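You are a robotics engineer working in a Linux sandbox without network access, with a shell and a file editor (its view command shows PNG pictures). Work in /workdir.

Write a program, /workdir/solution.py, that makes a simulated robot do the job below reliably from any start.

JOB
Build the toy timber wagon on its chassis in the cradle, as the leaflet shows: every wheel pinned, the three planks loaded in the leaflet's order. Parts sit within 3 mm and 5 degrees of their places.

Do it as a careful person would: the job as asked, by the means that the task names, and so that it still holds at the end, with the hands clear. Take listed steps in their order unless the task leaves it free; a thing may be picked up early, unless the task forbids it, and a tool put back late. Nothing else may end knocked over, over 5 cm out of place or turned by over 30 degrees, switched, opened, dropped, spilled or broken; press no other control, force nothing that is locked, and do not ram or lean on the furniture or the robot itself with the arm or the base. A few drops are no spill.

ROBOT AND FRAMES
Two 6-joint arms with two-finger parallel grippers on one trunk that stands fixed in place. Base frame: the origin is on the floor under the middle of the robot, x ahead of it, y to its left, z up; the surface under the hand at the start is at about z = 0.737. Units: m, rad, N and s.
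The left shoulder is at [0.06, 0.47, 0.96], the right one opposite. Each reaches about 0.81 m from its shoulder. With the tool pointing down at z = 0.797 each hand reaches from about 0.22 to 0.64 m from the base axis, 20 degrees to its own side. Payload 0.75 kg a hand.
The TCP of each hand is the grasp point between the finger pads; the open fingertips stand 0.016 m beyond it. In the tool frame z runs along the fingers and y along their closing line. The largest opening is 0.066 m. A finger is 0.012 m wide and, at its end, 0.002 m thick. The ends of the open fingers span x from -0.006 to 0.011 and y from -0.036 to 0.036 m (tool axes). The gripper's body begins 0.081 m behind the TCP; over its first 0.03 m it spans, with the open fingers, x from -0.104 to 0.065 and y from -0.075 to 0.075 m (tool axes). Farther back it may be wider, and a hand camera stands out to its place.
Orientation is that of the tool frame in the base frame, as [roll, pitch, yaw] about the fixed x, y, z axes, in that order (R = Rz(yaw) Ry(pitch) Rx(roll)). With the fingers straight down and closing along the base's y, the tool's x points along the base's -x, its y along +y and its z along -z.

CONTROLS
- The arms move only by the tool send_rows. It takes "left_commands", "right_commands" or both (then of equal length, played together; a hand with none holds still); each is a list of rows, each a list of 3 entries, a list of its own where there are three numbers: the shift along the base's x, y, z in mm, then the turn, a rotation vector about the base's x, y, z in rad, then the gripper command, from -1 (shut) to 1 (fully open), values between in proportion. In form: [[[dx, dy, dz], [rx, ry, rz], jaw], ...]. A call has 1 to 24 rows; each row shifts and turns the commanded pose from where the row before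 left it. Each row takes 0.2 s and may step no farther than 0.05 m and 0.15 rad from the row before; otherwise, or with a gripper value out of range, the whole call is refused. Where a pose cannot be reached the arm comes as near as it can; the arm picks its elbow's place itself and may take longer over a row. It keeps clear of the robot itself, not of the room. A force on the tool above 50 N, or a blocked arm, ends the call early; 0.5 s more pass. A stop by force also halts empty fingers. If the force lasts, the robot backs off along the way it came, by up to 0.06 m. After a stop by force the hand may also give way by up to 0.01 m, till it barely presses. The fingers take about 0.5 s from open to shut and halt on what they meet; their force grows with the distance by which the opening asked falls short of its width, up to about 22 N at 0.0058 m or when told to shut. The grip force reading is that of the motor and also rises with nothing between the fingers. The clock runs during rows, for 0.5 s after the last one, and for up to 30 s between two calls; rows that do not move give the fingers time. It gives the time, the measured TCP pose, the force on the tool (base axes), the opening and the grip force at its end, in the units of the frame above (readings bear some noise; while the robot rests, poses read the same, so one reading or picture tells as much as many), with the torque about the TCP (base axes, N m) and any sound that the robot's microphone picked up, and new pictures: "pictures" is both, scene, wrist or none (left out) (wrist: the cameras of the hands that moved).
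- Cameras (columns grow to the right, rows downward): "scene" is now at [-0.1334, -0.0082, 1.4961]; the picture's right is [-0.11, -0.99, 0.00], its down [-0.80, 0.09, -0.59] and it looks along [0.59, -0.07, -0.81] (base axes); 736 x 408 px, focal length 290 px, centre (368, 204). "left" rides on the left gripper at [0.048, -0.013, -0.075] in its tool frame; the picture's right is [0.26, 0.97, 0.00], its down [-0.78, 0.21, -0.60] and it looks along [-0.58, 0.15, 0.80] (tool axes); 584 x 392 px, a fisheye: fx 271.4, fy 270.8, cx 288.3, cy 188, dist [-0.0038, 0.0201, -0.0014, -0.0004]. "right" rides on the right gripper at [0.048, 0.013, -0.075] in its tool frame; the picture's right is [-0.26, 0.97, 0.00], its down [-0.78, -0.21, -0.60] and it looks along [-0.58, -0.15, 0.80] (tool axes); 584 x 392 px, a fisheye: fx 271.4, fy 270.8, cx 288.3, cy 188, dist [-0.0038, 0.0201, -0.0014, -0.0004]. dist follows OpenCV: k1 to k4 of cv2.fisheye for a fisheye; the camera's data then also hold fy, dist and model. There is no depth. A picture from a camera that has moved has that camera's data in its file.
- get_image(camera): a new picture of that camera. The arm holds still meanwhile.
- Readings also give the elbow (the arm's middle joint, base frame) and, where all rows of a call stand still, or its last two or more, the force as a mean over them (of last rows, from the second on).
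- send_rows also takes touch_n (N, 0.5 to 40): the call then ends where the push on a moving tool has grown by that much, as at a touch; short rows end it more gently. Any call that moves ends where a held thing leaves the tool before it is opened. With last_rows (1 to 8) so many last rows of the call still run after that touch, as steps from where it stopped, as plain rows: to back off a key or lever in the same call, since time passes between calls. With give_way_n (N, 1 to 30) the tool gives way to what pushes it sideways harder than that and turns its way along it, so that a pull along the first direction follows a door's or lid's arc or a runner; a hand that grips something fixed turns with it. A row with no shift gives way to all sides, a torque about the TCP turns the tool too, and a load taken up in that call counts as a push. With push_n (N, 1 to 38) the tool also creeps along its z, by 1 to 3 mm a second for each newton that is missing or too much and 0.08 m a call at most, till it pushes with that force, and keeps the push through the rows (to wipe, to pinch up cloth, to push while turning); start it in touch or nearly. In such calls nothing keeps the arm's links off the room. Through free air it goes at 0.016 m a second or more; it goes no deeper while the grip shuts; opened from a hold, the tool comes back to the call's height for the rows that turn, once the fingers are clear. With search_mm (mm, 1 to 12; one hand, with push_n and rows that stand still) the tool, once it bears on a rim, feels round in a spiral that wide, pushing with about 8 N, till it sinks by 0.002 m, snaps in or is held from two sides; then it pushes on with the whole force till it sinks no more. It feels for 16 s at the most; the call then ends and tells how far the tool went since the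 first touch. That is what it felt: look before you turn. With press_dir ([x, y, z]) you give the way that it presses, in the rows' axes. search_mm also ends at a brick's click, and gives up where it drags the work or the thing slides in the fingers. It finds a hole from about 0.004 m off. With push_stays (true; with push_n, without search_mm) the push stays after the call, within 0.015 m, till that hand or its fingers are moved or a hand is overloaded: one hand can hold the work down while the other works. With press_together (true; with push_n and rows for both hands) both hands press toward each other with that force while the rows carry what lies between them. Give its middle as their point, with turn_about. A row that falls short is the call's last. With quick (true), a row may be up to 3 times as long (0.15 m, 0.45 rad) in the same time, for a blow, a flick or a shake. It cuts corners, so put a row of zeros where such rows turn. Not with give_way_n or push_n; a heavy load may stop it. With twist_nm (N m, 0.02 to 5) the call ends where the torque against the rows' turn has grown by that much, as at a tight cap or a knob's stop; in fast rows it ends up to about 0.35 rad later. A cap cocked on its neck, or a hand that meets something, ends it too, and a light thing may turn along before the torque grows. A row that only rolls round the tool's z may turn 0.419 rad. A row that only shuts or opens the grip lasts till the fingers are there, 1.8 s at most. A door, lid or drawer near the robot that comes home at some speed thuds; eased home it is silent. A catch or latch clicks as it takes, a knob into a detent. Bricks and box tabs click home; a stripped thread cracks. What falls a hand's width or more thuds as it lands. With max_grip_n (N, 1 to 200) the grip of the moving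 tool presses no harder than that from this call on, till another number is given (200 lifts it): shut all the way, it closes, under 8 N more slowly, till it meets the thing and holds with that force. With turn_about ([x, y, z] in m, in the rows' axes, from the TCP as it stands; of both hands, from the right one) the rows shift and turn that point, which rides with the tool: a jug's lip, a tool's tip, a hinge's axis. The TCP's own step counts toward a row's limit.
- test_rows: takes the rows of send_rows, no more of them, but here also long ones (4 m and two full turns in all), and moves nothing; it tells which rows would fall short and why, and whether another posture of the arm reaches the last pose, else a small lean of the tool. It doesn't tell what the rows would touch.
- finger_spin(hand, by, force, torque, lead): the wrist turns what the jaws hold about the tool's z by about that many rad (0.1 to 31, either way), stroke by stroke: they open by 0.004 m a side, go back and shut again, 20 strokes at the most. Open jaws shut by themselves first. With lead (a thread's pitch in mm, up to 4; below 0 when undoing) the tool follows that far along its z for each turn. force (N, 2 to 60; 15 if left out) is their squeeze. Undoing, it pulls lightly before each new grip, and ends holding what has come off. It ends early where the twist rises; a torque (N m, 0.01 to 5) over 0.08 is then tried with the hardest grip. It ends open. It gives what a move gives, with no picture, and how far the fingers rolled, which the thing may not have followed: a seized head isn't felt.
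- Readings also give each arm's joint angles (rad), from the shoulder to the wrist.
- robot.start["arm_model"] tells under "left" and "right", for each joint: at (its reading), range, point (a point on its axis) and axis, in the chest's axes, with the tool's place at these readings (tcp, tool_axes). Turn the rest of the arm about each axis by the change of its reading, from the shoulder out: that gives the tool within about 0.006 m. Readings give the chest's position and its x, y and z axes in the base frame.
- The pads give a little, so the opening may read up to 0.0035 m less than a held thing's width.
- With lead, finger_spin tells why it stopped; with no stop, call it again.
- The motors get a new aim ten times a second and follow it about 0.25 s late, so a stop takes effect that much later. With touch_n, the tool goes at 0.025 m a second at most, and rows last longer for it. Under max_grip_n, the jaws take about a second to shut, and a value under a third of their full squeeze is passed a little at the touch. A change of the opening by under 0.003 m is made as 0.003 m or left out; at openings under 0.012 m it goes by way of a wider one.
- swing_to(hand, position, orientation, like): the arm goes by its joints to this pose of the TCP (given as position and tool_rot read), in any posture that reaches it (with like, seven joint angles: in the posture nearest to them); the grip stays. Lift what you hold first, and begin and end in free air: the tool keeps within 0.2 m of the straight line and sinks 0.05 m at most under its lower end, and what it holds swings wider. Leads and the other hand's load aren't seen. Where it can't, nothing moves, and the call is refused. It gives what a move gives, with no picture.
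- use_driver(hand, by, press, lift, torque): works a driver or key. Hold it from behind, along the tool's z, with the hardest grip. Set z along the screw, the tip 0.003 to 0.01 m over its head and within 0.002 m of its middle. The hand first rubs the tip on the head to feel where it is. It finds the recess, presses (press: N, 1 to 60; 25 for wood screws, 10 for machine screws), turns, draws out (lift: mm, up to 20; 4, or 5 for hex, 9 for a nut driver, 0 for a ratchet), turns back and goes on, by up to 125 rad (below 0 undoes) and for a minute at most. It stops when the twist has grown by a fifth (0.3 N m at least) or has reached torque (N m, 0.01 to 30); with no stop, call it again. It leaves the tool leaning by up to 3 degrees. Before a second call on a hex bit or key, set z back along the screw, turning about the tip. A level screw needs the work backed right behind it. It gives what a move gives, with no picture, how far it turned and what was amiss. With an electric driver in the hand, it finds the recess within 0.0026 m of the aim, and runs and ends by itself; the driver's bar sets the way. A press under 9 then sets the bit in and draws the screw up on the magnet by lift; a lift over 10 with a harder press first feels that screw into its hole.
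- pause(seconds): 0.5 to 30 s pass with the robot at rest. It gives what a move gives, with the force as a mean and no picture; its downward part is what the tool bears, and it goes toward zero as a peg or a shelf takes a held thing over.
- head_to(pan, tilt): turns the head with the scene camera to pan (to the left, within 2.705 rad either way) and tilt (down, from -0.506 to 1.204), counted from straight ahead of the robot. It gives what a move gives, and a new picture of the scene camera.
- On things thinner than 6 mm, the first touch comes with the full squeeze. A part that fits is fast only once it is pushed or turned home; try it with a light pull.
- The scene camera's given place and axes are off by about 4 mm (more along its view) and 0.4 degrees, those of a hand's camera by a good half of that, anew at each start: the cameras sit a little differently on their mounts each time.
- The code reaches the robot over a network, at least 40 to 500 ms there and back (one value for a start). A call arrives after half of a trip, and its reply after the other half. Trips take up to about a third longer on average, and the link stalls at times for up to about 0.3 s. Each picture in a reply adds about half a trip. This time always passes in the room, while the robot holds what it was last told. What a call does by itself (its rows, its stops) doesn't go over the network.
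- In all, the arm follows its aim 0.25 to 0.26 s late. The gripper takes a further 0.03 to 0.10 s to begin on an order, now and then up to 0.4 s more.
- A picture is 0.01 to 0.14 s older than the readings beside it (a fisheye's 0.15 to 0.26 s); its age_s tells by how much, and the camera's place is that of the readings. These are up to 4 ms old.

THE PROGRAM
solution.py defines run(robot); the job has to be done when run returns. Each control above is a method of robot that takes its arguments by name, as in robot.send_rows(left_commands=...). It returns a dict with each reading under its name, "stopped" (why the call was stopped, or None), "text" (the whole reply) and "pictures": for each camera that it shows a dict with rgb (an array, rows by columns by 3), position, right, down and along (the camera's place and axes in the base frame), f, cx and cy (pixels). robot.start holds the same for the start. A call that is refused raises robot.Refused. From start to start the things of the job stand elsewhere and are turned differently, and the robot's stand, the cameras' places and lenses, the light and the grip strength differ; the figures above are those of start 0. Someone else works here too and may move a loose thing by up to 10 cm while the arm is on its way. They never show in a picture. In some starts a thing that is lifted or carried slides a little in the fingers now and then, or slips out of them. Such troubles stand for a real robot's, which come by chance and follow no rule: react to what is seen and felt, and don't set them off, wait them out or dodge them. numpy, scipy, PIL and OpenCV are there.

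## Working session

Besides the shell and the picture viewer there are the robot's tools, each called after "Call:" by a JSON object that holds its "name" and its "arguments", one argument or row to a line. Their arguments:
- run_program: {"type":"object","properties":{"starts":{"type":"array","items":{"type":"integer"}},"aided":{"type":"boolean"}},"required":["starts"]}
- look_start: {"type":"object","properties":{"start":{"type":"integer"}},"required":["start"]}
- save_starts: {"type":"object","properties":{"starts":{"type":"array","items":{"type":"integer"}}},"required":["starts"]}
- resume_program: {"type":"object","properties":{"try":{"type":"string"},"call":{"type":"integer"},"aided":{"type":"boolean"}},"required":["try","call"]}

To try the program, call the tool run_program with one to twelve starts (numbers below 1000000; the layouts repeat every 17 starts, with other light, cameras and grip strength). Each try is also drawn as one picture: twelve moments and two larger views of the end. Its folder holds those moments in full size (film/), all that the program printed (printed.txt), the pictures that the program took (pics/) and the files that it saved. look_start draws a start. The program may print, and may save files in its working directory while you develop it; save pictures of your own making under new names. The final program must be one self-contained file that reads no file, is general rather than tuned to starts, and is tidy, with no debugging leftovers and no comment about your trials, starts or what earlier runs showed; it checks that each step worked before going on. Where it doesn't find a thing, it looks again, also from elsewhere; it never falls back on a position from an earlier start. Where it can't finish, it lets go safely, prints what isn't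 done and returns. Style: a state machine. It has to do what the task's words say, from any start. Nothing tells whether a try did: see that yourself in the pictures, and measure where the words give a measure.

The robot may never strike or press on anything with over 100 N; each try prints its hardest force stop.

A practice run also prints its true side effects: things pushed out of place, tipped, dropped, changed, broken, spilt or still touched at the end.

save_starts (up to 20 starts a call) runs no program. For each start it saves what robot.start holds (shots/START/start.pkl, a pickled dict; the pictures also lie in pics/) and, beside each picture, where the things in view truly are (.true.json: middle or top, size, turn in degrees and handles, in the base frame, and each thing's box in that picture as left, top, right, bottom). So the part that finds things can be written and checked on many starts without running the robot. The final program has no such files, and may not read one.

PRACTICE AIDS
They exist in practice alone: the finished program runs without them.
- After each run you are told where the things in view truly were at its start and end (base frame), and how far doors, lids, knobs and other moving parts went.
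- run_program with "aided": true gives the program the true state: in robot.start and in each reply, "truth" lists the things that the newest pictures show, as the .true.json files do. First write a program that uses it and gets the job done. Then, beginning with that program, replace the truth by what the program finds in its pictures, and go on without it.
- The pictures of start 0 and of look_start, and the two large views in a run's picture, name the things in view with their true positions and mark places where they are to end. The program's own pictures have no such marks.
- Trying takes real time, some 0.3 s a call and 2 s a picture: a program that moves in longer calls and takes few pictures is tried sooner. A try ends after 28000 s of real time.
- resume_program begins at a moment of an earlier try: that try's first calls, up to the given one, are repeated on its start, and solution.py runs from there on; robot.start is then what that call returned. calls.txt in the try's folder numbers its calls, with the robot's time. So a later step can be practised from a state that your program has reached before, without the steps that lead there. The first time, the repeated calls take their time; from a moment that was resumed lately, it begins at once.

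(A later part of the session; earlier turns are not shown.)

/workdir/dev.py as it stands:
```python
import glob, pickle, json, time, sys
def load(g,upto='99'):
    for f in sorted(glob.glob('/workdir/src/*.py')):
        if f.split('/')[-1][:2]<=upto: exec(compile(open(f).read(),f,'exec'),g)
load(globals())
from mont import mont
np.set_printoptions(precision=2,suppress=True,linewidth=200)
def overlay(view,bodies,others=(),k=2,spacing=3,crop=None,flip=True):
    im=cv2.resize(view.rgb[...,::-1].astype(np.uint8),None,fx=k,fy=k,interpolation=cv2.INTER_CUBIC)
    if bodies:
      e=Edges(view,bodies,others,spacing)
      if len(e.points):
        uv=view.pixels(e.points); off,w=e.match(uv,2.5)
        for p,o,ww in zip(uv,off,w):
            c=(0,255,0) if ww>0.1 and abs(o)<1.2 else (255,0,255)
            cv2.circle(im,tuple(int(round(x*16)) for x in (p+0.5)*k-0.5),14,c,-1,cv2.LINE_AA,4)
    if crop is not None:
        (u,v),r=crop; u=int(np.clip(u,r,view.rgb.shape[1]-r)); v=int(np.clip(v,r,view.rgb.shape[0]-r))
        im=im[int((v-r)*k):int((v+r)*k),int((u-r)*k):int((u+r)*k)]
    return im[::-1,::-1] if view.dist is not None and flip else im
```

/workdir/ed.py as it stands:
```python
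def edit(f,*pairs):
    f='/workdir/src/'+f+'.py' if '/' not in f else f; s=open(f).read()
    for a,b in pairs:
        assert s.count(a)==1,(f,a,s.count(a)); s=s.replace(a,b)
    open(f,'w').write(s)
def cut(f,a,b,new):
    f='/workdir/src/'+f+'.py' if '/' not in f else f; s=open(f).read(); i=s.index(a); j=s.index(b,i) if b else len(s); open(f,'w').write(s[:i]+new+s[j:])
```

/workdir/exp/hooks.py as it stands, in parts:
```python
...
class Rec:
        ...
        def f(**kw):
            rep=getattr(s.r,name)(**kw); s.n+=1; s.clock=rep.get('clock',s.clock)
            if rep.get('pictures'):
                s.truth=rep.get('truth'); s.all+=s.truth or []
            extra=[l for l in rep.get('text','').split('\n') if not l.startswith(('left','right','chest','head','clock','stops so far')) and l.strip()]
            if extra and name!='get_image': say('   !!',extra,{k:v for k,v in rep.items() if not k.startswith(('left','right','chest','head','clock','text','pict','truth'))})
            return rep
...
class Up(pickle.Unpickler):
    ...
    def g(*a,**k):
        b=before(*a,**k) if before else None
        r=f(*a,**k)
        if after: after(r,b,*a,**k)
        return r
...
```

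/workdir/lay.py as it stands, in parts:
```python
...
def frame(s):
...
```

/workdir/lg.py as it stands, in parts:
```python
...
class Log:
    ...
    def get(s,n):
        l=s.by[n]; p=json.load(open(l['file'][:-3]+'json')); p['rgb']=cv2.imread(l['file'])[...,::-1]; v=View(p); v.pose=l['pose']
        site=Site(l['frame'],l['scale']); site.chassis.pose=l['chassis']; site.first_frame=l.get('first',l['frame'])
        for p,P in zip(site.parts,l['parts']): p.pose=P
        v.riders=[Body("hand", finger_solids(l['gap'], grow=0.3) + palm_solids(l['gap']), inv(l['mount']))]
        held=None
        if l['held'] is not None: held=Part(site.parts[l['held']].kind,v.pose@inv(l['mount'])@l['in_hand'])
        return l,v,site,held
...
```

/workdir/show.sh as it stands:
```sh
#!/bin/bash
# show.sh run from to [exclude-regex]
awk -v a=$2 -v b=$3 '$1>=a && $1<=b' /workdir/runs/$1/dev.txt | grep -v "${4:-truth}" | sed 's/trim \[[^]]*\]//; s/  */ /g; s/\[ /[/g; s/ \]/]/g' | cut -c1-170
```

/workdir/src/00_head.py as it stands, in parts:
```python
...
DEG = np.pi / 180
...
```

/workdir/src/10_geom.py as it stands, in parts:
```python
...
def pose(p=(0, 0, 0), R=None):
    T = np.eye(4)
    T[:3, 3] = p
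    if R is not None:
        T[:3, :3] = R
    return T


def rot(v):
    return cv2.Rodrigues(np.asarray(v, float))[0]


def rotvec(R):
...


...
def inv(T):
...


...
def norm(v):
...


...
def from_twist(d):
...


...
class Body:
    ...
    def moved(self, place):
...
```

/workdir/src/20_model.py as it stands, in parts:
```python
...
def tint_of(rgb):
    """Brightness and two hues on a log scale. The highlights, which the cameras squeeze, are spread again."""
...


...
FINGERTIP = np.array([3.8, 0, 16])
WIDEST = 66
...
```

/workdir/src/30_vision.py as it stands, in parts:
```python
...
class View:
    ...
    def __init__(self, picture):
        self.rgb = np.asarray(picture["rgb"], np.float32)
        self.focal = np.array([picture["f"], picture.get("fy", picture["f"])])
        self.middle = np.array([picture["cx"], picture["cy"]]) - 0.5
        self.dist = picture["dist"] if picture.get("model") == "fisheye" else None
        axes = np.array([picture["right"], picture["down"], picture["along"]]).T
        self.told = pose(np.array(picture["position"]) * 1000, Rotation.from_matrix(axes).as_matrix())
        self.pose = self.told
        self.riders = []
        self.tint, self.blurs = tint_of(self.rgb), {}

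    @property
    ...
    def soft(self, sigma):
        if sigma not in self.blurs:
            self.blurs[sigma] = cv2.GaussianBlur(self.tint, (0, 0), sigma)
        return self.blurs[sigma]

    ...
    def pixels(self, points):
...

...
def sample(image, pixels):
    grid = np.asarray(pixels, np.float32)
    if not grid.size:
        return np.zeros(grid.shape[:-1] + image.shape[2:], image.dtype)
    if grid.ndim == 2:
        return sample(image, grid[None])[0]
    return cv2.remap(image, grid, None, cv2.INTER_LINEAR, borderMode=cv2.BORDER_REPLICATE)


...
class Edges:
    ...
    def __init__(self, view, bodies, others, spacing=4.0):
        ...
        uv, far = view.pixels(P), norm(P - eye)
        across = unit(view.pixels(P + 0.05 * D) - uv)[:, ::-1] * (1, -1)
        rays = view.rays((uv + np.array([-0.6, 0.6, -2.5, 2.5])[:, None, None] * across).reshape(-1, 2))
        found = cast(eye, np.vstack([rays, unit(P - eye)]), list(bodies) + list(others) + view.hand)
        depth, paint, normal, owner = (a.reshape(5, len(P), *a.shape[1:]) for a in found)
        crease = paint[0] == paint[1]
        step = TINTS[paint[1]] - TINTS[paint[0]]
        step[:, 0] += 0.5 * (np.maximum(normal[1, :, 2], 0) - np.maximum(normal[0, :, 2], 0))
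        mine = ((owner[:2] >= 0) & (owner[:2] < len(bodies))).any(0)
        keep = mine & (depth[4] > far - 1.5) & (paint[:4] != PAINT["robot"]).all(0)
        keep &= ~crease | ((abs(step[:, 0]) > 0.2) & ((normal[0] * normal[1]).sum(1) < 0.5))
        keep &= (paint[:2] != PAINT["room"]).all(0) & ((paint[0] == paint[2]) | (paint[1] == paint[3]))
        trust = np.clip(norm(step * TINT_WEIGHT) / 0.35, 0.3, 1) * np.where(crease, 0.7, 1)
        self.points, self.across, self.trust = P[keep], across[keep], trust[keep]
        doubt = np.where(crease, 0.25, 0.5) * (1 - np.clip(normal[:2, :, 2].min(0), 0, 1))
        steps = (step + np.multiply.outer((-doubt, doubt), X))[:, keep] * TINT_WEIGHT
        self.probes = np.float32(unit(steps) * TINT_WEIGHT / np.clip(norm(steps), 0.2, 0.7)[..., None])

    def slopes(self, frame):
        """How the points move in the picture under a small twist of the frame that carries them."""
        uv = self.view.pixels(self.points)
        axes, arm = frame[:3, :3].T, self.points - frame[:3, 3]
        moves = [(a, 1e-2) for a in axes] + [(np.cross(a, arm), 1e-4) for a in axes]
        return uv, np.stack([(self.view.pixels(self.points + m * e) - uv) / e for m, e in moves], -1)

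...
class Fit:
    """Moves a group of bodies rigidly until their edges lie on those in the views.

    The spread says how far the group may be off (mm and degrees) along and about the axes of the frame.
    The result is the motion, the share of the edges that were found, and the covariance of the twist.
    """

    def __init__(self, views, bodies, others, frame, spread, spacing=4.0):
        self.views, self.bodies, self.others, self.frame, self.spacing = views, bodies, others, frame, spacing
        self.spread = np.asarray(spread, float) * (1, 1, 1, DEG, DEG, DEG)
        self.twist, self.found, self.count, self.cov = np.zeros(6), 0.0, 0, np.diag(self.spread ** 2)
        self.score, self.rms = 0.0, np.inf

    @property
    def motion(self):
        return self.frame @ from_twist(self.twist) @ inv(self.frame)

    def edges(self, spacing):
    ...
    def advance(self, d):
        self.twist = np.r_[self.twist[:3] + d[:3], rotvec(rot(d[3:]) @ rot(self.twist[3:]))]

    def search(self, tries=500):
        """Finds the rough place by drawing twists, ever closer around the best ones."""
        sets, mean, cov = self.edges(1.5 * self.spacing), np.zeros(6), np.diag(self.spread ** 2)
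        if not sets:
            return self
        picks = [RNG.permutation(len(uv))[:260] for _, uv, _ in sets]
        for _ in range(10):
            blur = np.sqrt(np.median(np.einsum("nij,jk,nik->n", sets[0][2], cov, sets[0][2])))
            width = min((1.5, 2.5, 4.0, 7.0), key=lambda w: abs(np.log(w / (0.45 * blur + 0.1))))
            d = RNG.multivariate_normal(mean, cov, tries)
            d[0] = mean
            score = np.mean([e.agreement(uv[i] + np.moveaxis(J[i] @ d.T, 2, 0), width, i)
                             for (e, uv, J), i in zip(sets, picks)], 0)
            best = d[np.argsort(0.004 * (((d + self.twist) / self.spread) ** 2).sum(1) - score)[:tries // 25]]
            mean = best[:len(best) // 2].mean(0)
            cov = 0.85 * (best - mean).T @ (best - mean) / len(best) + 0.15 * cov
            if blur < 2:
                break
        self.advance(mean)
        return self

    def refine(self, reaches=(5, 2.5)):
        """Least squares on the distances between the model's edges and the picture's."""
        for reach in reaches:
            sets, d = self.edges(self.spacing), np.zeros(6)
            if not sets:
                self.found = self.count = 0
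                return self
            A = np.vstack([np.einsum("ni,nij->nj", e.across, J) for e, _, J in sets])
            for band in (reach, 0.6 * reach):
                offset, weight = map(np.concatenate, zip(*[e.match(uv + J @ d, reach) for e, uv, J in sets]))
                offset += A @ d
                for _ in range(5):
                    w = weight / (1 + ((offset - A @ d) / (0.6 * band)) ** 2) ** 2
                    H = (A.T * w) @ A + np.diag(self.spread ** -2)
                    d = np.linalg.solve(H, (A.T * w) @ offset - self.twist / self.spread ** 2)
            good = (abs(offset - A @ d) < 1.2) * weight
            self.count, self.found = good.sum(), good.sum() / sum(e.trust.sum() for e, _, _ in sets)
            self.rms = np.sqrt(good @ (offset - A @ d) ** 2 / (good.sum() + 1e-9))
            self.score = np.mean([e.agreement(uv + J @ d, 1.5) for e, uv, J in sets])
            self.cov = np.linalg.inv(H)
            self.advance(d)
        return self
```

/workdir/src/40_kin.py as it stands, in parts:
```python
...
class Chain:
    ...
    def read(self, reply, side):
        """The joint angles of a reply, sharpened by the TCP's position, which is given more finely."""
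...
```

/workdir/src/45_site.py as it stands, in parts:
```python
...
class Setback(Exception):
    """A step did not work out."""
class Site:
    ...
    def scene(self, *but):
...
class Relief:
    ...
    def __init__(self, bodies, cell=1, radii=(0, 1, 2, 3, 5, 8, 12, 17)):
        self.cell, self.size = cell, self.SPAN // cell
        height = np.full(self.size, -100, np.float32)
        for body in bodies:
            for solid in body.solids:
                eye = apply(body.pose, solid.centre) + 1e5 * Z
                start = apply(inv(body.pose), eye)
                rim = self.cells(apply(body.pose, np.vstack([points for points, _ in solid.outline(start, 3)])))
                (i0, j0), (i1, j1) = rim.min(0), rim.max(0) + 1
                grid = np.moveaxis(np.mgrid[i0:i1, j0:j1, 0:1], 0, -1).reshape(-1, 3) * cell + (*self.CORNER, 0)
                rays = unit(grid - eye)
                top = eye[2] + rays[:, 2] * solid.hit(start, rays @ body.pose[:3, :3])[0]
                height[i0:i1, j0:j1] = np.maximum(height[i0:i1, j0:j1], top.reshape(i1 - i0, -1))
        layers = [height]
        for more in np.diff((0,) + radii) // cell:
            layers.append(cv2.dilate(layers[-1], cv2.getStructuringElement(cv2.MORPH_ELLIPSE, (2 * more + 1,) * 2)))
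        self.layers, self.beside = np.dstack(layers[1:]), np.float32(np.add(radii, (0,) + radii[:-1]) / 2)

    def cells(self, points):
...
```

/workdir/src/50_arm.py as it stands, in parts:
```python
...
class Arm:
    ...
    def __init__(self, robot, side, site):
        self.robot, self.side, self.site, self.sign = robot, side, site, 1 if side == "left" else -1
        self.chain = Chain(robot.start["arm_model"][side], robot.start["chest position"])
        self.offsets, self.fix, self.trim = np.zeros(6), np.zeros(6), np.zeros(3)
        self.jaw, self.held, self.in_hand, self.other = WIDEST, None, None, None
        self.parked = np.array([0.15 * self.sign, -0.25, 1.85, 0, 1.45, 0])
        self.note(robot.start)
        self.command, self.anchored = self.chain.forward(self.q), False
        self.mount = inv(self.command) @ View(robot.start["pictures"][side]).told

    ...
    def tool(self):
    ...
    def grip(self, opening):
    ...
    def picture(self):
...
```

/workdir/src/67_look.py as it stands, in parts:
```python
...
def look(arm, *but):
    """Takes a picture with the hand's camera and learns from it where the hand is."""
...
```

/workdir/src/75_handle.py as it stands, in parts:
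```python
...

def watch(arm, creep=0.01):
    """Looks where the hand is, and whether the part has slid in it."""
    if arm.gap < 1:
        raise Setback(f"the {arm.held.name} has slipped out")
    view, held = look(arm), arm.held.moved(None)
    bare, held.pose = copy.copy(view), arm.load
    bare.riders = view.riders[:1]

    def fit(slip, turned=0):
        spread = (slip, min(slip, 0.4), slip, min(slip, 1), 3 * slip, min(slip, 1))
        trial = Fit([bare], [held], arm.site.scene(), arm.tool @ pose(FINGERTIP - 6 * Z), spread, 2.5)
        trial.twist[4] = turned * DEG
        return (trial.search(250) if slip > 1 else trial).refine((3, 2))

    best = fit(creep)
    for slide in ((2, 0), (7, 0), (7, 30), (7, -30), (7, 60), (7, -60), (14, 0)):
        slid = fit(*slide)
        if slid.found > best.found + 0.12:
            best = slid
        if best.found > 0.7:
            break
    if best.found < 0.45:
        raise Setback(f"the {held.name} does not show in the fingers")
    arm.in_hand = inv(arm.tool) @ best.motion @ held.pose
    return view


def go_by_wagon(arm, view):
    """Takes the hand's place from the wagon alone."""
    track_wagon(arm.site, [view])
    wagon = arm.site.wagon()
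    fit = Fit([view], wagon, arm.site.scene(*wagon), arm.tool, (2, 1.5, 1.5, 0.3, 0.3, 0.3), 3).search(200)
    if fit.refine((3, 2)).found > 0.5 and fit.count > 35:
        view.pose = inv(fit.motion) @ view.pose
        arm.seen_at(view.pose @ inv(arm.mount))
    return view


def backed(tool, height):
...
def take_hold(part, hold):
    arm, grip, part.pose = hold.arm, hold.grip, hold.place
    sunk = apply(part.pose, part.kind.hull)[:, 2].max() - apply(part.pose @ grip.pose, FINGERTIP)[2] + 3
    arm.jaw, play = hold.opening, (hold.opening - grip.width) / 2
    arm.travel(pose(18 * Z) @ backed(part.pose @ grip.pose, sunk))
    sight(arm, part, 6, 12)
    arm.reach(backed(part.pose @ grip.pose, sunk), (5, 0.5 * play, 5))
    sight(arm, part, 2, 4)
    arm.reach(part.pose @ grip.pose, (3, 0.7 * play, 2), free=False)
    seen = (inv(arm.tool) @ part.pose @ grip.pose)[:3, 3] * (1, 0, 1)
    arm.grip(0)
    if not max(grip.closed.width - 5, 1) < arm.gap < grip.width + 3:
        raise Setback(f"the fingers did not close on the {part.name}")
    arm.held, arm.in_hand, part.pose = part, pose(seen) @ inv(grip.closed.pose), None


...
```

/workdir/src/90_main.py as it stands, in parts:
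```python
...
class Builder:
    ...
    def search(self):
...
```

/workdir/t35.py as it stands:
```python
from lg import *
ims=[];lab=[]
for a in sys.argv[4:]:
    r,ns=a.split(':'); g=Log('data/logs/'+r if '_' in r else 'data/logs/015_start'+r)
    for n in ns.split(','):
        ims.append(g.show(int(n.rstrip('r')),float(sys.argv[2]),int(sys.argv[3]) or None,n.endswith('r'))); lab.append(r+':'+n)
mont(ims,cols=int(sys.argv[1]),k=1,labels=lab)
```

View /workdir/v/a.png

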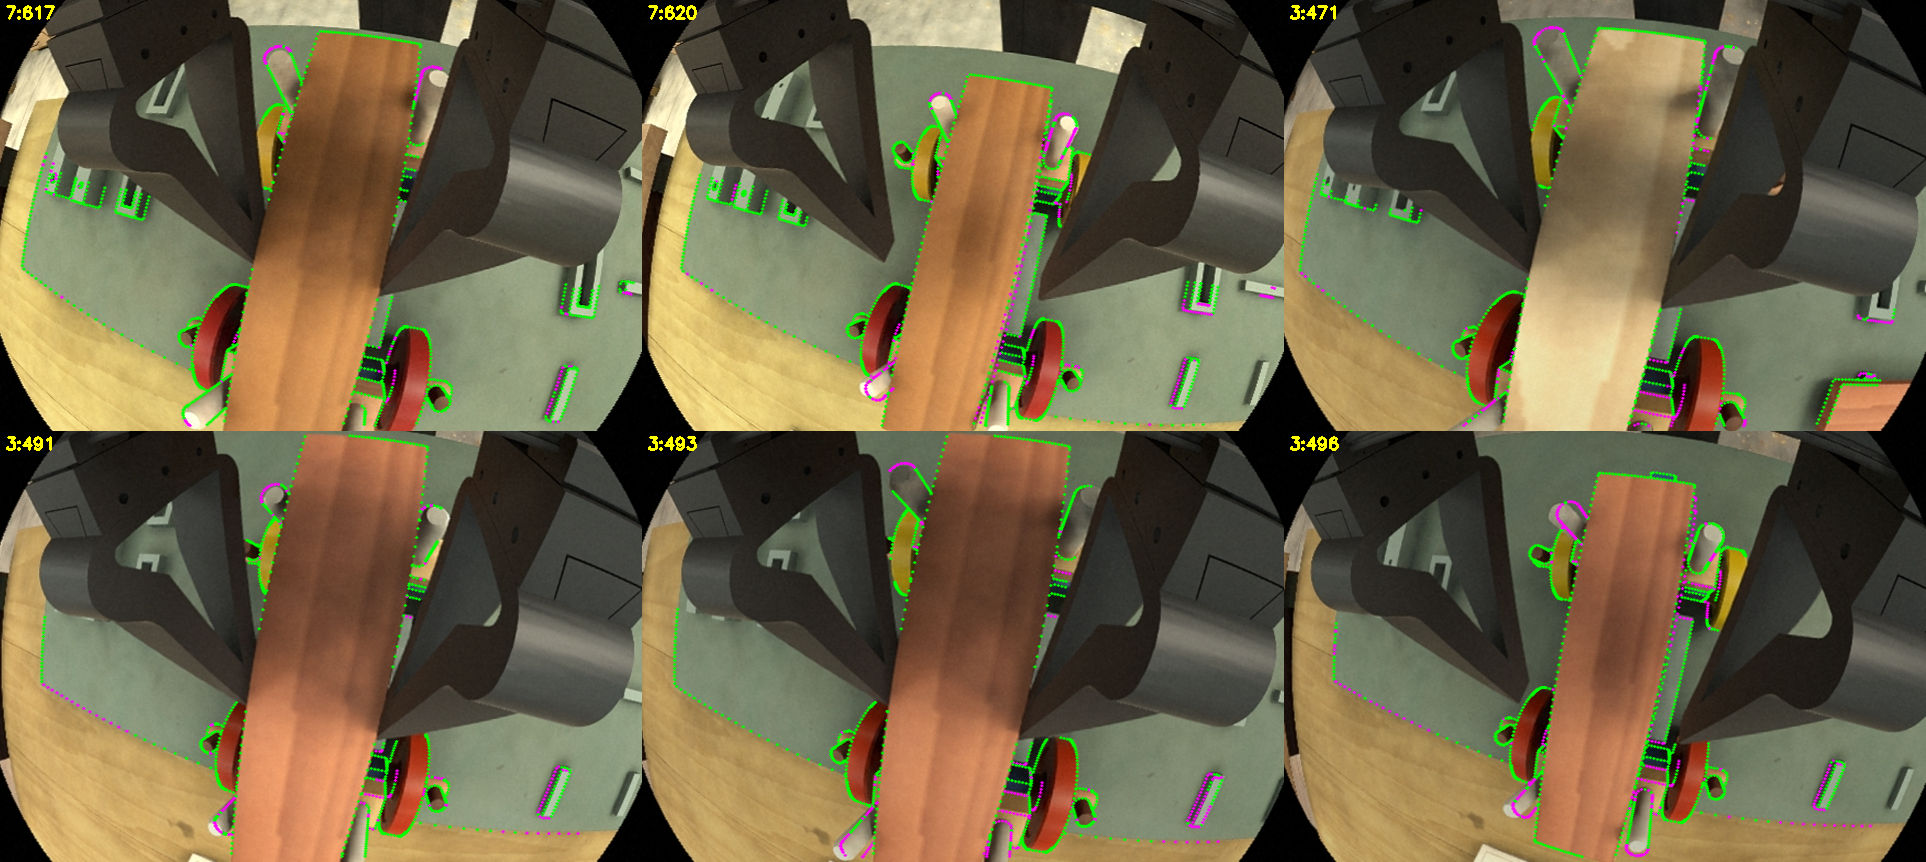

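```bash
cd /workdir && python3 - <<'E'
from ed import *
# ---- vision: memory, swell, support
edit('30_vision',
('''        self.rgb = np.asarray(picture["rgb"], np.float32)
''','''        self.rgb = np.array(picture["rgb"], np.uint8)
'''),
('''        self.tint, self.blurs = tint_of(self.rgb), {}
''','''        self.tint, self.blurs = tint_of(np.float32(self.rgb)), {}
'''),
('''            self.blurs[sigma] = cv2.GaussianBlur(self.tint, (0, 0), sigma)
''','''            self.blurs = {sigma: cv2.GaussianBlur(self.tint, (0, 0), sigma)}
'''),
('''        return np.zeros(grid.shape[:-1] + image.shape[2:], image.dtype)''','''        return np.zeros(grid.shape[:-1] + image.shape[2:], np.float32)'''),
('''    return cv2.remap(image, grid, None, cv2.INTER_LINEAR, borderMode=cv2.BORDER_REPLICATE)''',
 '''    return np.float32(cv2.remap(image, grid, None, cv2.INTER_LINEAR, borderMode=cv2.BORDER_REPLICATE))'''),
('''        mine = ((owner[:2] >= 0) & (owner[:2] < len(bodies))).any(0)
        keep = mine & (depth''','''        mine = (owner[:2] >= 0) & (owner[:2] < len(bodies))
        keep = mine.any(0) & (depth'''),
('''        self.points, self.across, self.trust = P[keep], across[keep], trust[keep]
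''','''        self.points, self.across, self.trust = P[keep], across[keep], trust[keep]
        self.zoom, self.outward = view.focal[0] / far[keep], (1.0 * mine[0] - mine[1])[keep]
'''),
('''        """How the points move in the picture under a small twist of the frame that carries them."""''',
 '''        """How the points move in the picture under a small twist of the frame that carries them, and under a swell."""'''),
('''        return uv, np.stack([(self.view.pixels(self.points + m * e) - uv) / e for m, e in moves], -1)''',
 '''        swell = self.across * (self.zoom * self.outward)[:, None]
        return uv, np.stack([(self.view.pixels(self.points + m * e) - uv) / e for m, e in moves] + [swell], -1)'''),
('''    The spread says how far the group may be off (mm and degrees) along and about the axes of the frame.
    The result is the motion, the share of the edges that were found, and the covariance of the twist.
    """

    def __init__(self, views, bodies, others, frame, spread, spacing=4.0):''','''    The spread says how far the group may be off (mm and degrees) along and about the axes of the frame, and the
    swell how much thicker or thinner the light may make it look. The result is the motion, the share of the edges
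    that were found, and for each axis the share of those that tell the place along it.
    """

    def __init__(self, views, bodies, others, frame, spread, spacing=4.0, swell=0.001):'''),
('''        self.spread = np.asarray(spread, float) * (1, 1, 1, DEG, DEG, DEG)
        self.twist, self.found, self.count, self.cov = np.zeros(6), 0.0, 0, np.diag(self.spread ** 2)
        self.score, self.rms = 0.0, np.inf
''','''        self.spread = np.r_[spread, swell] * (1, 1, 1, DEG, DEG, DEG, 1)
        self.twist, self.support = np.zeros(7), np.zeros(3)
        self.found = self.count = self.missing = self.score = 0.0
'''),
('from_twist(self.twist) @ inv','from_twist(self.twist[:6]) @ inv'),
('''rotvec(rot(d[3:]) @ rot(self.twist[3:]))]''','''rotvec(rot(d[3:6]) @ rot(self.twist[3:6])), self.twist[6] + d[6]]'''),
('''self.edges(1.5 * self.spacing), np.zeros(6)''','''self.edges(1.5 * self.spacing), np.zeros(7)'''),
('''            sets, d = self.edges(self.spacing), np.zeros(6)''','''            sets, d = self.edges(self.spacing), np.zeros(7)'''),
('''            good = (abs(offset - A @ d) < 1.2) * weight
            self.count, self.found = good.sum(), good.sum() / sum(e.trust.sum() for e, _, _ in sets)
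            self.rms = np.sqrt(good @ (offset - A @ d) ** 2 / (good.sum() + 1e-9))
''','''            trust, zoom = map(np.concatenate, zip(*[(e.trust, e.zoom) for e, _, _ in sets]))
            good = (abs(offset - A @ d) < np.maximum(1.2, 0.6 * zoom)) * weight
            self.count, self.missing, self.found = good.sum(), (trust - good).sum(), good.sum() / trust.sum()
            self.support = good @ A[:, :3] ** 2 / (trust @ A[:, :3] ** 2 + 1)
'''),
('''            self.cov = np.linalg.inv(H)
''',''))
edit('45_site',
('''        layers = [height]
        for more in np.diff((0,) + radii) // cell:
            layers.append(cv2.dilate(layers[-1], cv2.getStructuringElement(cv2.MORPH_ELLIPSE, (2 * more + 1,) * 2)))
        self.layers, self.beside = np.dstack(layers[1:]), np.float32(np.add(radii, (0,) + radii[:-1]) / 2)
''','''        self.layers = np.zeros((*self.size, len(radii)), np.float16)
        for layer, more in enumerate(np.diff((0,) + radii) // cell):
            height = cv2.dilate(height, cv2.getStructuringElement(cv2.MORPH_ELLIPSE, (2 * more + 1,) * 2))
            self.layers[..., layer] = height
        self.beside = np.float32(np.add(radii, (0,) + radii[:-1]) / 2)
'''))
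cut('75_handle','def watch(','def go_by_wagon','''def watch(arm, creep=0.01):
    """Looks where the hand is, and whether the part has slid in it."""
    if arm.gap < 1:
        raise Setback(f"the {arm.held.name} has slipped out")
    view = look(arm)
    fit = find_slide(arm.site, view, arm.tool, arm.held.moved(arm.load), creep)
    if fit.found < 0.45:
        raise Setback(f"the {arm.held.name} does not show in the fingers")
    arm.in_hand = inv(arm.tool) @ fit.motion @ arm.load
    return view


def find_slide(site, view, tool, held, creep):
    """Fits a held part. Mostly it stays put or sinks a little, so anything else has to show very clearly."""
    bare, pads = copy.copy(view), tool @ pose(FINGERTIP - 6 * Z, rot(np.arctan2(tool[2, 0], tool[2, 2]) * Y))
    bare.riders = view.riders[:1]

    def fit(aside, down, turned=0):
        spread = (aside, min(aside, 0.4), down, min(aside, 1), 3 * aside, min(aside, 1))
        trial = Fit([bare], [held], site.scene(), pads, spread, 2.5, swell=0.3)
        trial.twist[4] = turned * DEG
        return (trial.search(250) if down > 1 else trial).refine((3, 2))

    def gain(trial):
        return (trial.count - trial.missing - best.count + best.missing) / (best.count + best.missing + 50)

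    best = fit(creep, creep)
    for _ in range(2):
        slid = fit(0.7 + 2 * creep, 3)
        best = slid if gain(slid) > 0.11 else best
    for slide in ((3, 3), (7, 7), (7, 7, 30), (7, 7, -30), (7, 7, 60), (7, 7, -60), (14, 14)):
        if best.found < 0.65:
            slid = fit(*slide)
            best = slid if gain(slid) > 0.25 else best
    return best


''')
E
cat > wb.py <<'E'
# replay of the in-hand tracker over logs
from lg import *
np.set_printoptions(precision=1)
for d in sys.argv[1:]:
    try: g=Log(d)
    except Exception: continue
    ih=None; out=[]
    for l in g.L:
        if l['held'] is None or 'file' not in l: ih=None; continue
        _,v,site,held=g.get(l['n']); tool=v.pose@inv(l['mount'])
        if ih is None: ih=l['in_hand']; continue
        held.pose=tool@ih; f=find_slide(site,v,tool,held,0.01)
        if norm(f.twist[:3])>.2 or f.found<.62: out.append('%d %s %.2f/%d %s'%(l['n'],held.name[:4],f.found,f.count,str(np.r_[f.twist[[0,2]],f.twist[4]/DEG]).replace('  ',' ') if norm(f.twist[:3])>.2 else ''))
        ih=inv(tool)@f.motion@held.pose
    print(d[-11:],' | '.join(out),flush=True)
E
(python3 wb.py data/logs/014* > /tmp/a & python3 wb.py data/logs/015* > /tmp/b; wait); cat /tmp/a /tmp/b
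```

```text
/014_start0 255 linc 0.95/37 [-0.2 0.1 -0.4] | 421 stak 0.91/75 [ 0.1 -0.8 -1.2] | 513 dark 0.92/110 [-0.2 0.5 0.9]
/014_start1 343 linc 1.00/93 [ 0.2 -1. -0.1]
014_start13 
014_start14 200 smal 0.90/128 [-0.6 -0.7 0.9] | 246 larg 0.94/134 [-0.2 -0.3 0.8] | 393 bols 0.96/262 [ 0.1 -0.2 -0.2] | 554 linc 1.00/38 [-0.3 1.4 0.8] | 558 linc 1.00/40 [-0.1 -0.4 0.5]
/014_start2 159 smal 0.90/126 [-0.6 -0.5 0.8] | 184 larg 0.95/140 [-0.2 -0.8 0.6] | 200 larg 0.95/153 [-0.6 -2.5 2.1] | 396 stak 0.88/47 [ 0.1 -0.6 -0.5] | 402 stak 0.87/64 [ 0.2 0.5 -0.4] | 406 stak 0.95/54 [0.1 0.4 1.2] | 469 stak 1.00/60 [ 0.1 0.5 -1.4] | 603 redd 1.00/120 [ 0.4 -1.2 -2.4] | 617 redd 0.99/122 [ 0.1 -1.7 -2.2]
/014_start5 165 bols 1.00/174 [-0.1 -0.4 -3. ] | 184 smal 0.72/109 [-1.6 1.6 2.7] | 187 smal 0.83/125 [-2. -2.7 2. ] | 189 smal 0.92/140 [-1.1 -1.9 1.4] | 214 smal 0.91/126 [ 0.1 -0.9 -0.2] | 251 larg 0.95/155 [-0. -0.5 0. ] | 314 linc 1.00/87 [ 0.4 -1.5 -0.1]
/014_start8 177 smal 0.90/135 [-0.5 -0.5 0.6] | 198 smal 0.83/116 [-0.3 -0.2 0.4]
015_start10 171 larg 0.88/118 [ 0. -1.4 -0.1]
015_start18 135 smal 0.86/120 [-0.4 -0.4 0.7] | 176 larg 0.94/152 [-1.5 -2.9 4.5] | 241 linc 0.99/63 [ 0.1 -1.3 -1.9] | 368 bols 0.96/257 [-0.3 -1.7 0.3] | 390 stak 0.93/75 [-0. -1. -1.3] | 406 stak 0.95/88 [ 0.1 -0.4 -0.5] | 418 stak 0.90/53 [0.2 0.2 0.4] | 420 stak 0.83/72 [ 0.1 -0.2 0.4] | 422 stak 0.90/77 [ 0.2 -0.8 -0.7] | 521 stak 0.98/67 [ 0.2 -1.4 -1.7] | 540 stak 0.79/56 [ 0.1 -0.9 -0. ] | 595 stak 0.89/72 [ 0. -1.1 -1.5] | 602 stak 0.91/82 [-0. -0.5 1.6] | 790 stak 0.91/81 [-0.2 -0.1 -0.3] | 793 stak 0.90/77 [ 0. -0.4 -0.6] | 806 stak 0.60/52  | 809 stak 0.79/68 [ 0.3 -0.7 0.7] | 815 stak 0.82/58 [ 0.1 -0.4 1. ]
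015_start21 134 smal 0.92/134 [-0.6 -0.7 0.8] | 476 dark 0.76/88 [-0.4 -2.  5. ] | 479 dark 0.93/57 [-0.  2.4 -2.4]
015_start25 163 smal 0.87/144 [-0.5 -0.4 0.7] | 214 larg 0.95/129 [-0.2 -1.6 0.6] | 327 linc 0.25/21  | 329 linc 0.35/30 [ 1.5 -0.9 -0.6] | 458 stak 0.95/81 [-0.1 -0.6 -0.6]
015_start26 387 stak 0.94/55 [ 0.1 -0.4 -0.7]
015_start28 232 smal 0.90/134 [-0.7 -0.9 1. ] | 235 smal 0.90/134 [-0.5 -0.8 0.8]
/015_start3 140 larg 0.92/144 [ 0.2 0.7 -0.6] | 250 linc 1.00/39 [0. 0.2 0.4] | 420 stak 0.90/53 [-0.1 0.3 0.4]
015_start30 224 linc 0.97/75 [-0.1 0.2 -0.7] | 354 smal 0.91/123 [ 0.2 -1.2 -0.6]
015_start31 130 smal 0.87/126 [-0.6 -1.  1.1] | 151 smal 0.82/116 [ 1. -0.9 -1.4] | 201 larg 0.92/132 [-0.3 -0.7 0.8] | 474 stak 0.95/39 [-0.1 -0.3 0.3] | 490 dark 0.99/54 [ 0. -2.5 -2.9] | 496 dark 0.75/88 [-0.4 -2.5 4.9] | 501 dark 0.77/91 [-0.1 0.4 2.1] | 504 dark 0.93/60 [-0.  2.7 -2.3] | 527 pale 0.98/124 [ 0.2 0.2 -0.5]
/015_start7 127 smal 0.88/133 [-0.7 -0.8 1. ]
```

```bash
cd /workdir && python3 - <<'E'
from ed import *
cut('75_handle','def watch(','def go_by_wagon','''def watch(arm, creep=0.01):
    """Looks where the hand is, and whether the part has slid in it."""
    if arm.gap < 1:
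        raise Setback(f"the {arm.held.name} has slipped out")
    view = look(arm)
    fit = find_slide(arm, view, creep)
    if fit.found < 0.45:
        raise Setback(f"the {arm.held.name} does not show in the fingers")
    arm.in_hand, arm.watched_at = inv(arm.tool) @ fit.motion @ arm.load, arm.tool
    return view


def find_slide(arm, view, creep):
    """Fits the held part. Mostly it stays put or sinks a little, so anything else has to show very clearly."""
    bare = copy.copy(view)
    bare.riders = view.riders[:1]

    def fit(aside, down, turned=0, tool=arm.tool):
        pads = arm.tool @ pose(FINGERTIP - 6 * Z, rot(np.arctan2(tool[2, 0], tool[2, 2]) * Y))
        spread = (aside, min(aside, 0.4), down, min(aside, 1), 2.5 * aside, min(aside, 1))
        trial = Fit([bare], [arm.held.moved(arm.load)], arm.site.scene(), pads, spread, 2.5, swell=0.3)
        trial.twist[4] = turned * DEG
        return (trial.search(250) if down > 1 else trial).refine((3, 2))

    def better(trial, margin):
        gain = trial.count - trial.missing - best.count + best.missing
        return trial if gain > margin * (best.count + best.missing + 50) else best

    best = fit(creep, creep)
    for tool in (arm.watched_at, arm.tool):
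        best = better(fit(0.6 + 2 * creep, 3, tool=tool), 0.13)
    for slide in ((3, 3), (7, 7), (7, 7, 30), (7, 7, -30), (7, 7, 60), (7, 7, -60), (14, 14)):
        if best.found < 0.65:
            best = better(fit(*slide), 0.25)
    return best


''')
edit('75_handle',('''    arm.held, arm.in_hand, part.pose = part, pose(seen) @ inv(grip.closed.pose), None''',
'''    arm.held, arm.in_hand, arm.watched_at, part.pose = part, pose(seen) @ inv(grip.closed.pose), arm.tool, None'''))
edit('50_arm',('''        self.jaw, self.held, self.in_hand, self.other = WIDEST, None, None, None
''','''        self.jaw = WIDEST
        self.held = self.in_hand = self.watched_at = self.other = None
'''))
s=open('wb.py').read()
s=s.replace("ih=l['in_hand']; continue","ih=l['in_hand']; last=tool; continue").replace("f=find_slide(site,v,tool,held,0.01)","f=find_slide(types.SimpleNamespace(tool=tool,watched_at=last,held=held,load=held.pose,site=site),v,0.01); last=tool").replace("from lg import *","from lg import *\nimport types")
open('wb.py','w').write(s)
E
(python3 wb.py data/logs/014_start{5,2,14,0} data/logs/015_start3 > /tmp/a & python3 wb.py data/logs/015_start{18,31,28,25} > /tmp/b; wait); cat /tmp/a /tmp/b;  ./show.sh 015_start25 312 335 " mv " | grep -v == | cut -c1-150; python3 t35.py 4 2.2 100 25:321,325,327,329
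```

```text
/014_start5 165 bols 1.00/174 [-0.1 -0.6 -2.3] | 184 smal 0.92/139 [-1.2 -6.  3.1] | 214 smal 0.91/127 [ 0.1 -0.8 -0.2] | 314 linc 1.00/87 [-0.1 -2.4 0. ]
/014_start2 159 smal 0.89/125 [-0.5 -0.3 0.5] | 200 larg 0.95/153 [-0.7 -2.3 1.8] | 396 stak 0.84/45 [-0. -0.3 -0.2] | 402 stak 0.93/68 [ 0.1 -0.2 0.4] | 406 stak 0.94/54 [-0.1 1.3 1.3] | 469 stak 1.00/60 [ 0.1 0.5 -1.2] | 603 redd 0.99/119 [ 0.4 -1.2 -2.4] | 617 redd 0.99/122 [ 0.1 -1.5 -2.2]
014_start14 200 smal 0.90/127 [-0.6 -0.5 0.6] | 246 larg 0.95/135 [-0.3 -0.4 0.7] | 554 linc 1.00/38 [-0.2 1.4 0.5] | 558 linc 1.00/38 [-0.1 -0.4 0.5]
/014_start0 421 stak 0.91/75 [ 0.1 -0.7 -0.9] | 513 dark 0.93/110 [-0.2 0.5 0.9]
/015_start3 140 larg 0.92/145 [ 0.  0.7 -0.1] | 420 stak 0.95/55 [-0.  0.5 0. ]
015_start18 135 smal 0.86/120 [-0.1 -0.6 0.2] | 176 larg 0.93/127 [-0.7 -3.4 2.1] | 241 linc 1.00/64 [-0.7 0.8 -1.4] | 368 bols 0.96/257 [-0.2 -1.8 0.2] | 390 stak 0.92/74 [ 0. -0.8 -0.9] | 406 stak 0.94/87 [ 0.1 -0.4 -0.4] | 424 stak 0.84/70 [ 0.1 -0.7 0.4] | 521 stak 0.97/66 [-0.4 0.4 -0.3] | 540 stak 0.75/54 [ 0.2 -1.1 -0.4] | 543 stak 0.81/61 [ 0.1 -1. -0.3] | 556 stak 0.95/52 [-0.1 0.9 0. ] | 595 stak 0.93/75 [ 0.1 -1. -1. ] | 602 stak 0.91/82 [-0. -0.7 1.1] | 790 stak 0.87/77 [-0.1 -0.1 -0.2] | 795 stak 0.82/57 [-0.2 -0.3 0.5]
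015_start31 130 smal 0.87/127 [-0.6 -0.8 0.8] | 151 smal 0.81/114 [ 0.8 -0.6 -0.8] | 201 larg 0.90/130 [-0.3 -0.6 0.7] | 474 stak 0.97/40 [-0.1 -0.4 0.2] | 490 dark 0.98/54 [ 0. -2.5 -2.8] | 496 dark 0.71/83 [-0.4 -3.3 4.3] | 501 dark 0.77/90 [-0.2 0.8 2.3] | 504 dark 0.90/60 [-0.  2.6 -2. ] | 527 pale 0.98/125 [ 0.2 0.3 -0.5]
015_start28 232 smal 0.90/135 [ 0.1 -1.4 -0.1]
015_start25 126 bols 1.00/207 [-0.1 0.2 0. ] | 216 larg 0.95/129 [-0.3 -1.4 0.5] | 327 linc 0.25/21  | 329 linc 0.24/20  | 458 stak 0.95/80 [-0. -0.4 -0.3]
312 seat rear left linchpin 1 0.86/56 0.3 [-0.8 -0.1 -1.8 0.1 -2.4 0.] True true-seen [-7.4 3.1 2.6] tilt 3
312 linchpin [-136. -281.6 5.] -> None right cost 10.44 grip 29 open 48 toolz [-0. -0. -10.]
317 sight 0.83/161 0.93/107 fix [-1.8 -0.7 -1.3] d [0. -0. -0.1] [-0.1 0.1 0.4] rel [1.6 2.2 26.9] F [-0.6 -1.7 0.3] true-seen [-5.4 4.9 1.8] tilt 90
319 sight 0.82/167 0.93/116 fix [-1.7 -0.4 -1.3] d [0. -0. 0.3] [0.1 0.1 0.2] rel [0.3 0.6 11.3] F [-1.4 -1.5 0.6] true-seen [-5.4 4.7 1.6] tilt 90
323 ## SETBACK the linchpin does not show in the fingers
327 ## SETBACK the linchpin does not show in the fingers
329 ## SETBACK the linchpin does not show in the fingersTraceback (most recent call last):
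  File "/workdir/t35.py", line 6, in <module>
    ims.append(g.show(int(n.rstrip('r')),float(sys.argv[2]),int(sys.argv[3]) or None,n.endswith('r'))); lab.append(r+':'+n)
               ~~~~~~^^^^^^^^^^^^^^^^^^^^^^^^^^^^^^^^^^^^^^^^^^^^^^^^^^^^^^^^^^^^^^^^^^^^^^^^^^^^^^^^
  File "/workdir/lg.py", line 18, in show
    l,v,site,held=s.get(n); c=v.pixels(apply(v.pose@inv(l['mount']),FINGERTIP+5*Z) if at is None else np.array(at,float))
                  ~~~~~^^^
  File "/workdir/lg.py", line 10, in get
    l=s.by[n]; p=json.load(open(l['file'][:-3]+'json')); p['rgb']=cv2.imread(l['file'])[...,::-1]; v=View(p); v.pose=l['pose']
      ~~~~^^^
KeyError: 321
```

```bash
cd /workdir && python3 t35.py 4 1.6 130 25:319,323,327,329;  ./show.sh 015_start25 329 365 " mv " | grep -v "== [cir]" | cut -c1-130 | head -20
```

```text
329 ## SETBACK the linchpin does not show in the fingers
329 == lay_down clock 779 cpu 89 board [-123.9 59.3 -0.1]
336 == search clock 805 cpu 89 board [-123.9 59.3 -0.1]
339 look_at [16. -113.7 0.] 0.92/885
339 ident linchpin 1 0.84 [16.2 -115.9 5.1] tilt 90 true-seen [-6.5 3.8 2.1] tilt 90
341 look_at [16.2 -115.9 5.1] 0.92/656
343 look_at [16.2 -115.9 5.1] 0.89/676
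343 ident linchpin 2 0.89 [16. -116. 5.4] tilt 90 true-seen [-6.3 3.7 1.8] tilt 90
343 == pick clock 820 cpu 93 board [-123.9 59.3 -0.1]
343 linchpin [16. -116. 5.4] -> None right cost 2.53 grip 3 open 23 toolz [6.2 1.8 -7.7]
345 sight 0.74/332 1.00/116 fix [-0.5 -0.1 -1.3] d [-0.1 0.5 -0.1] [0. 0.1 0.] rel [15.5 -0.5 20.3] F [-0. -2.2 1.2] true-seen [-6
347 sight 0.77/336 1.00/111 fix [-0.7 0.7 -0.9] d [-0. 0.1 0.2] [-0.3 0.7 0.4] rel [5.2 0.4 7.4] F [-0.7 -2.2 0.7] true-seen [-6. 
351 watch 0.76/412 1.00/36 1.00/36 fix [-0.2 -0.1 -1.4] inhand [-0.4 -0.2 1.4 0.1 -0.2 0.1] gap 8.8 F [0.5 1.2 -1.4]
351 == put_aside clock 835 cpu 94 board [-123.9 59.3 -0.1]
354 watch 0.90/353 1.00/36 1.00/36 fix [-0.6 1.5 -1.7] inhand [-0.4 -0.2 1.4 0.1 -0.2 0.1] gap 8.8 F [-0.2 -5.3 -0.1]
356 watch 0.83/137 1.00/36 1.00/36 fix [-0.6 1.2 -1.8] inhand [-0.4 -0.2 1.4 0.1 -0.2 0.1] gap 8.8 F [0.5 -1.1 0.9]
360 sight 0.92/439 1.00/122 fix [-0.7 1.6 -2.] d [-0.2 0.2 -0.2] [-0.1 -0. 0.1] rel [20.7 0. 24.4] F [0.1 3.9 -1.2] true-seen [-6.
360 == pick clock 851 cpu 95 board [-123.9 59.3 -0.1]
360 linchpin [-106.1 106. 5.2] -> front left linchpin left cost 1.07 grip 3 open 23 toolz [4.5 4.5 -7.7]
365 sight 0.87/311 1.00/115 fix [-0.4 0.6 -0.7] d [-0.2 0.2 0.3] [0.3 -0.4 0.1] rel [16.3 0.3 21.5] F [-0.9 0.4 -0.1] true-seen [-
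```

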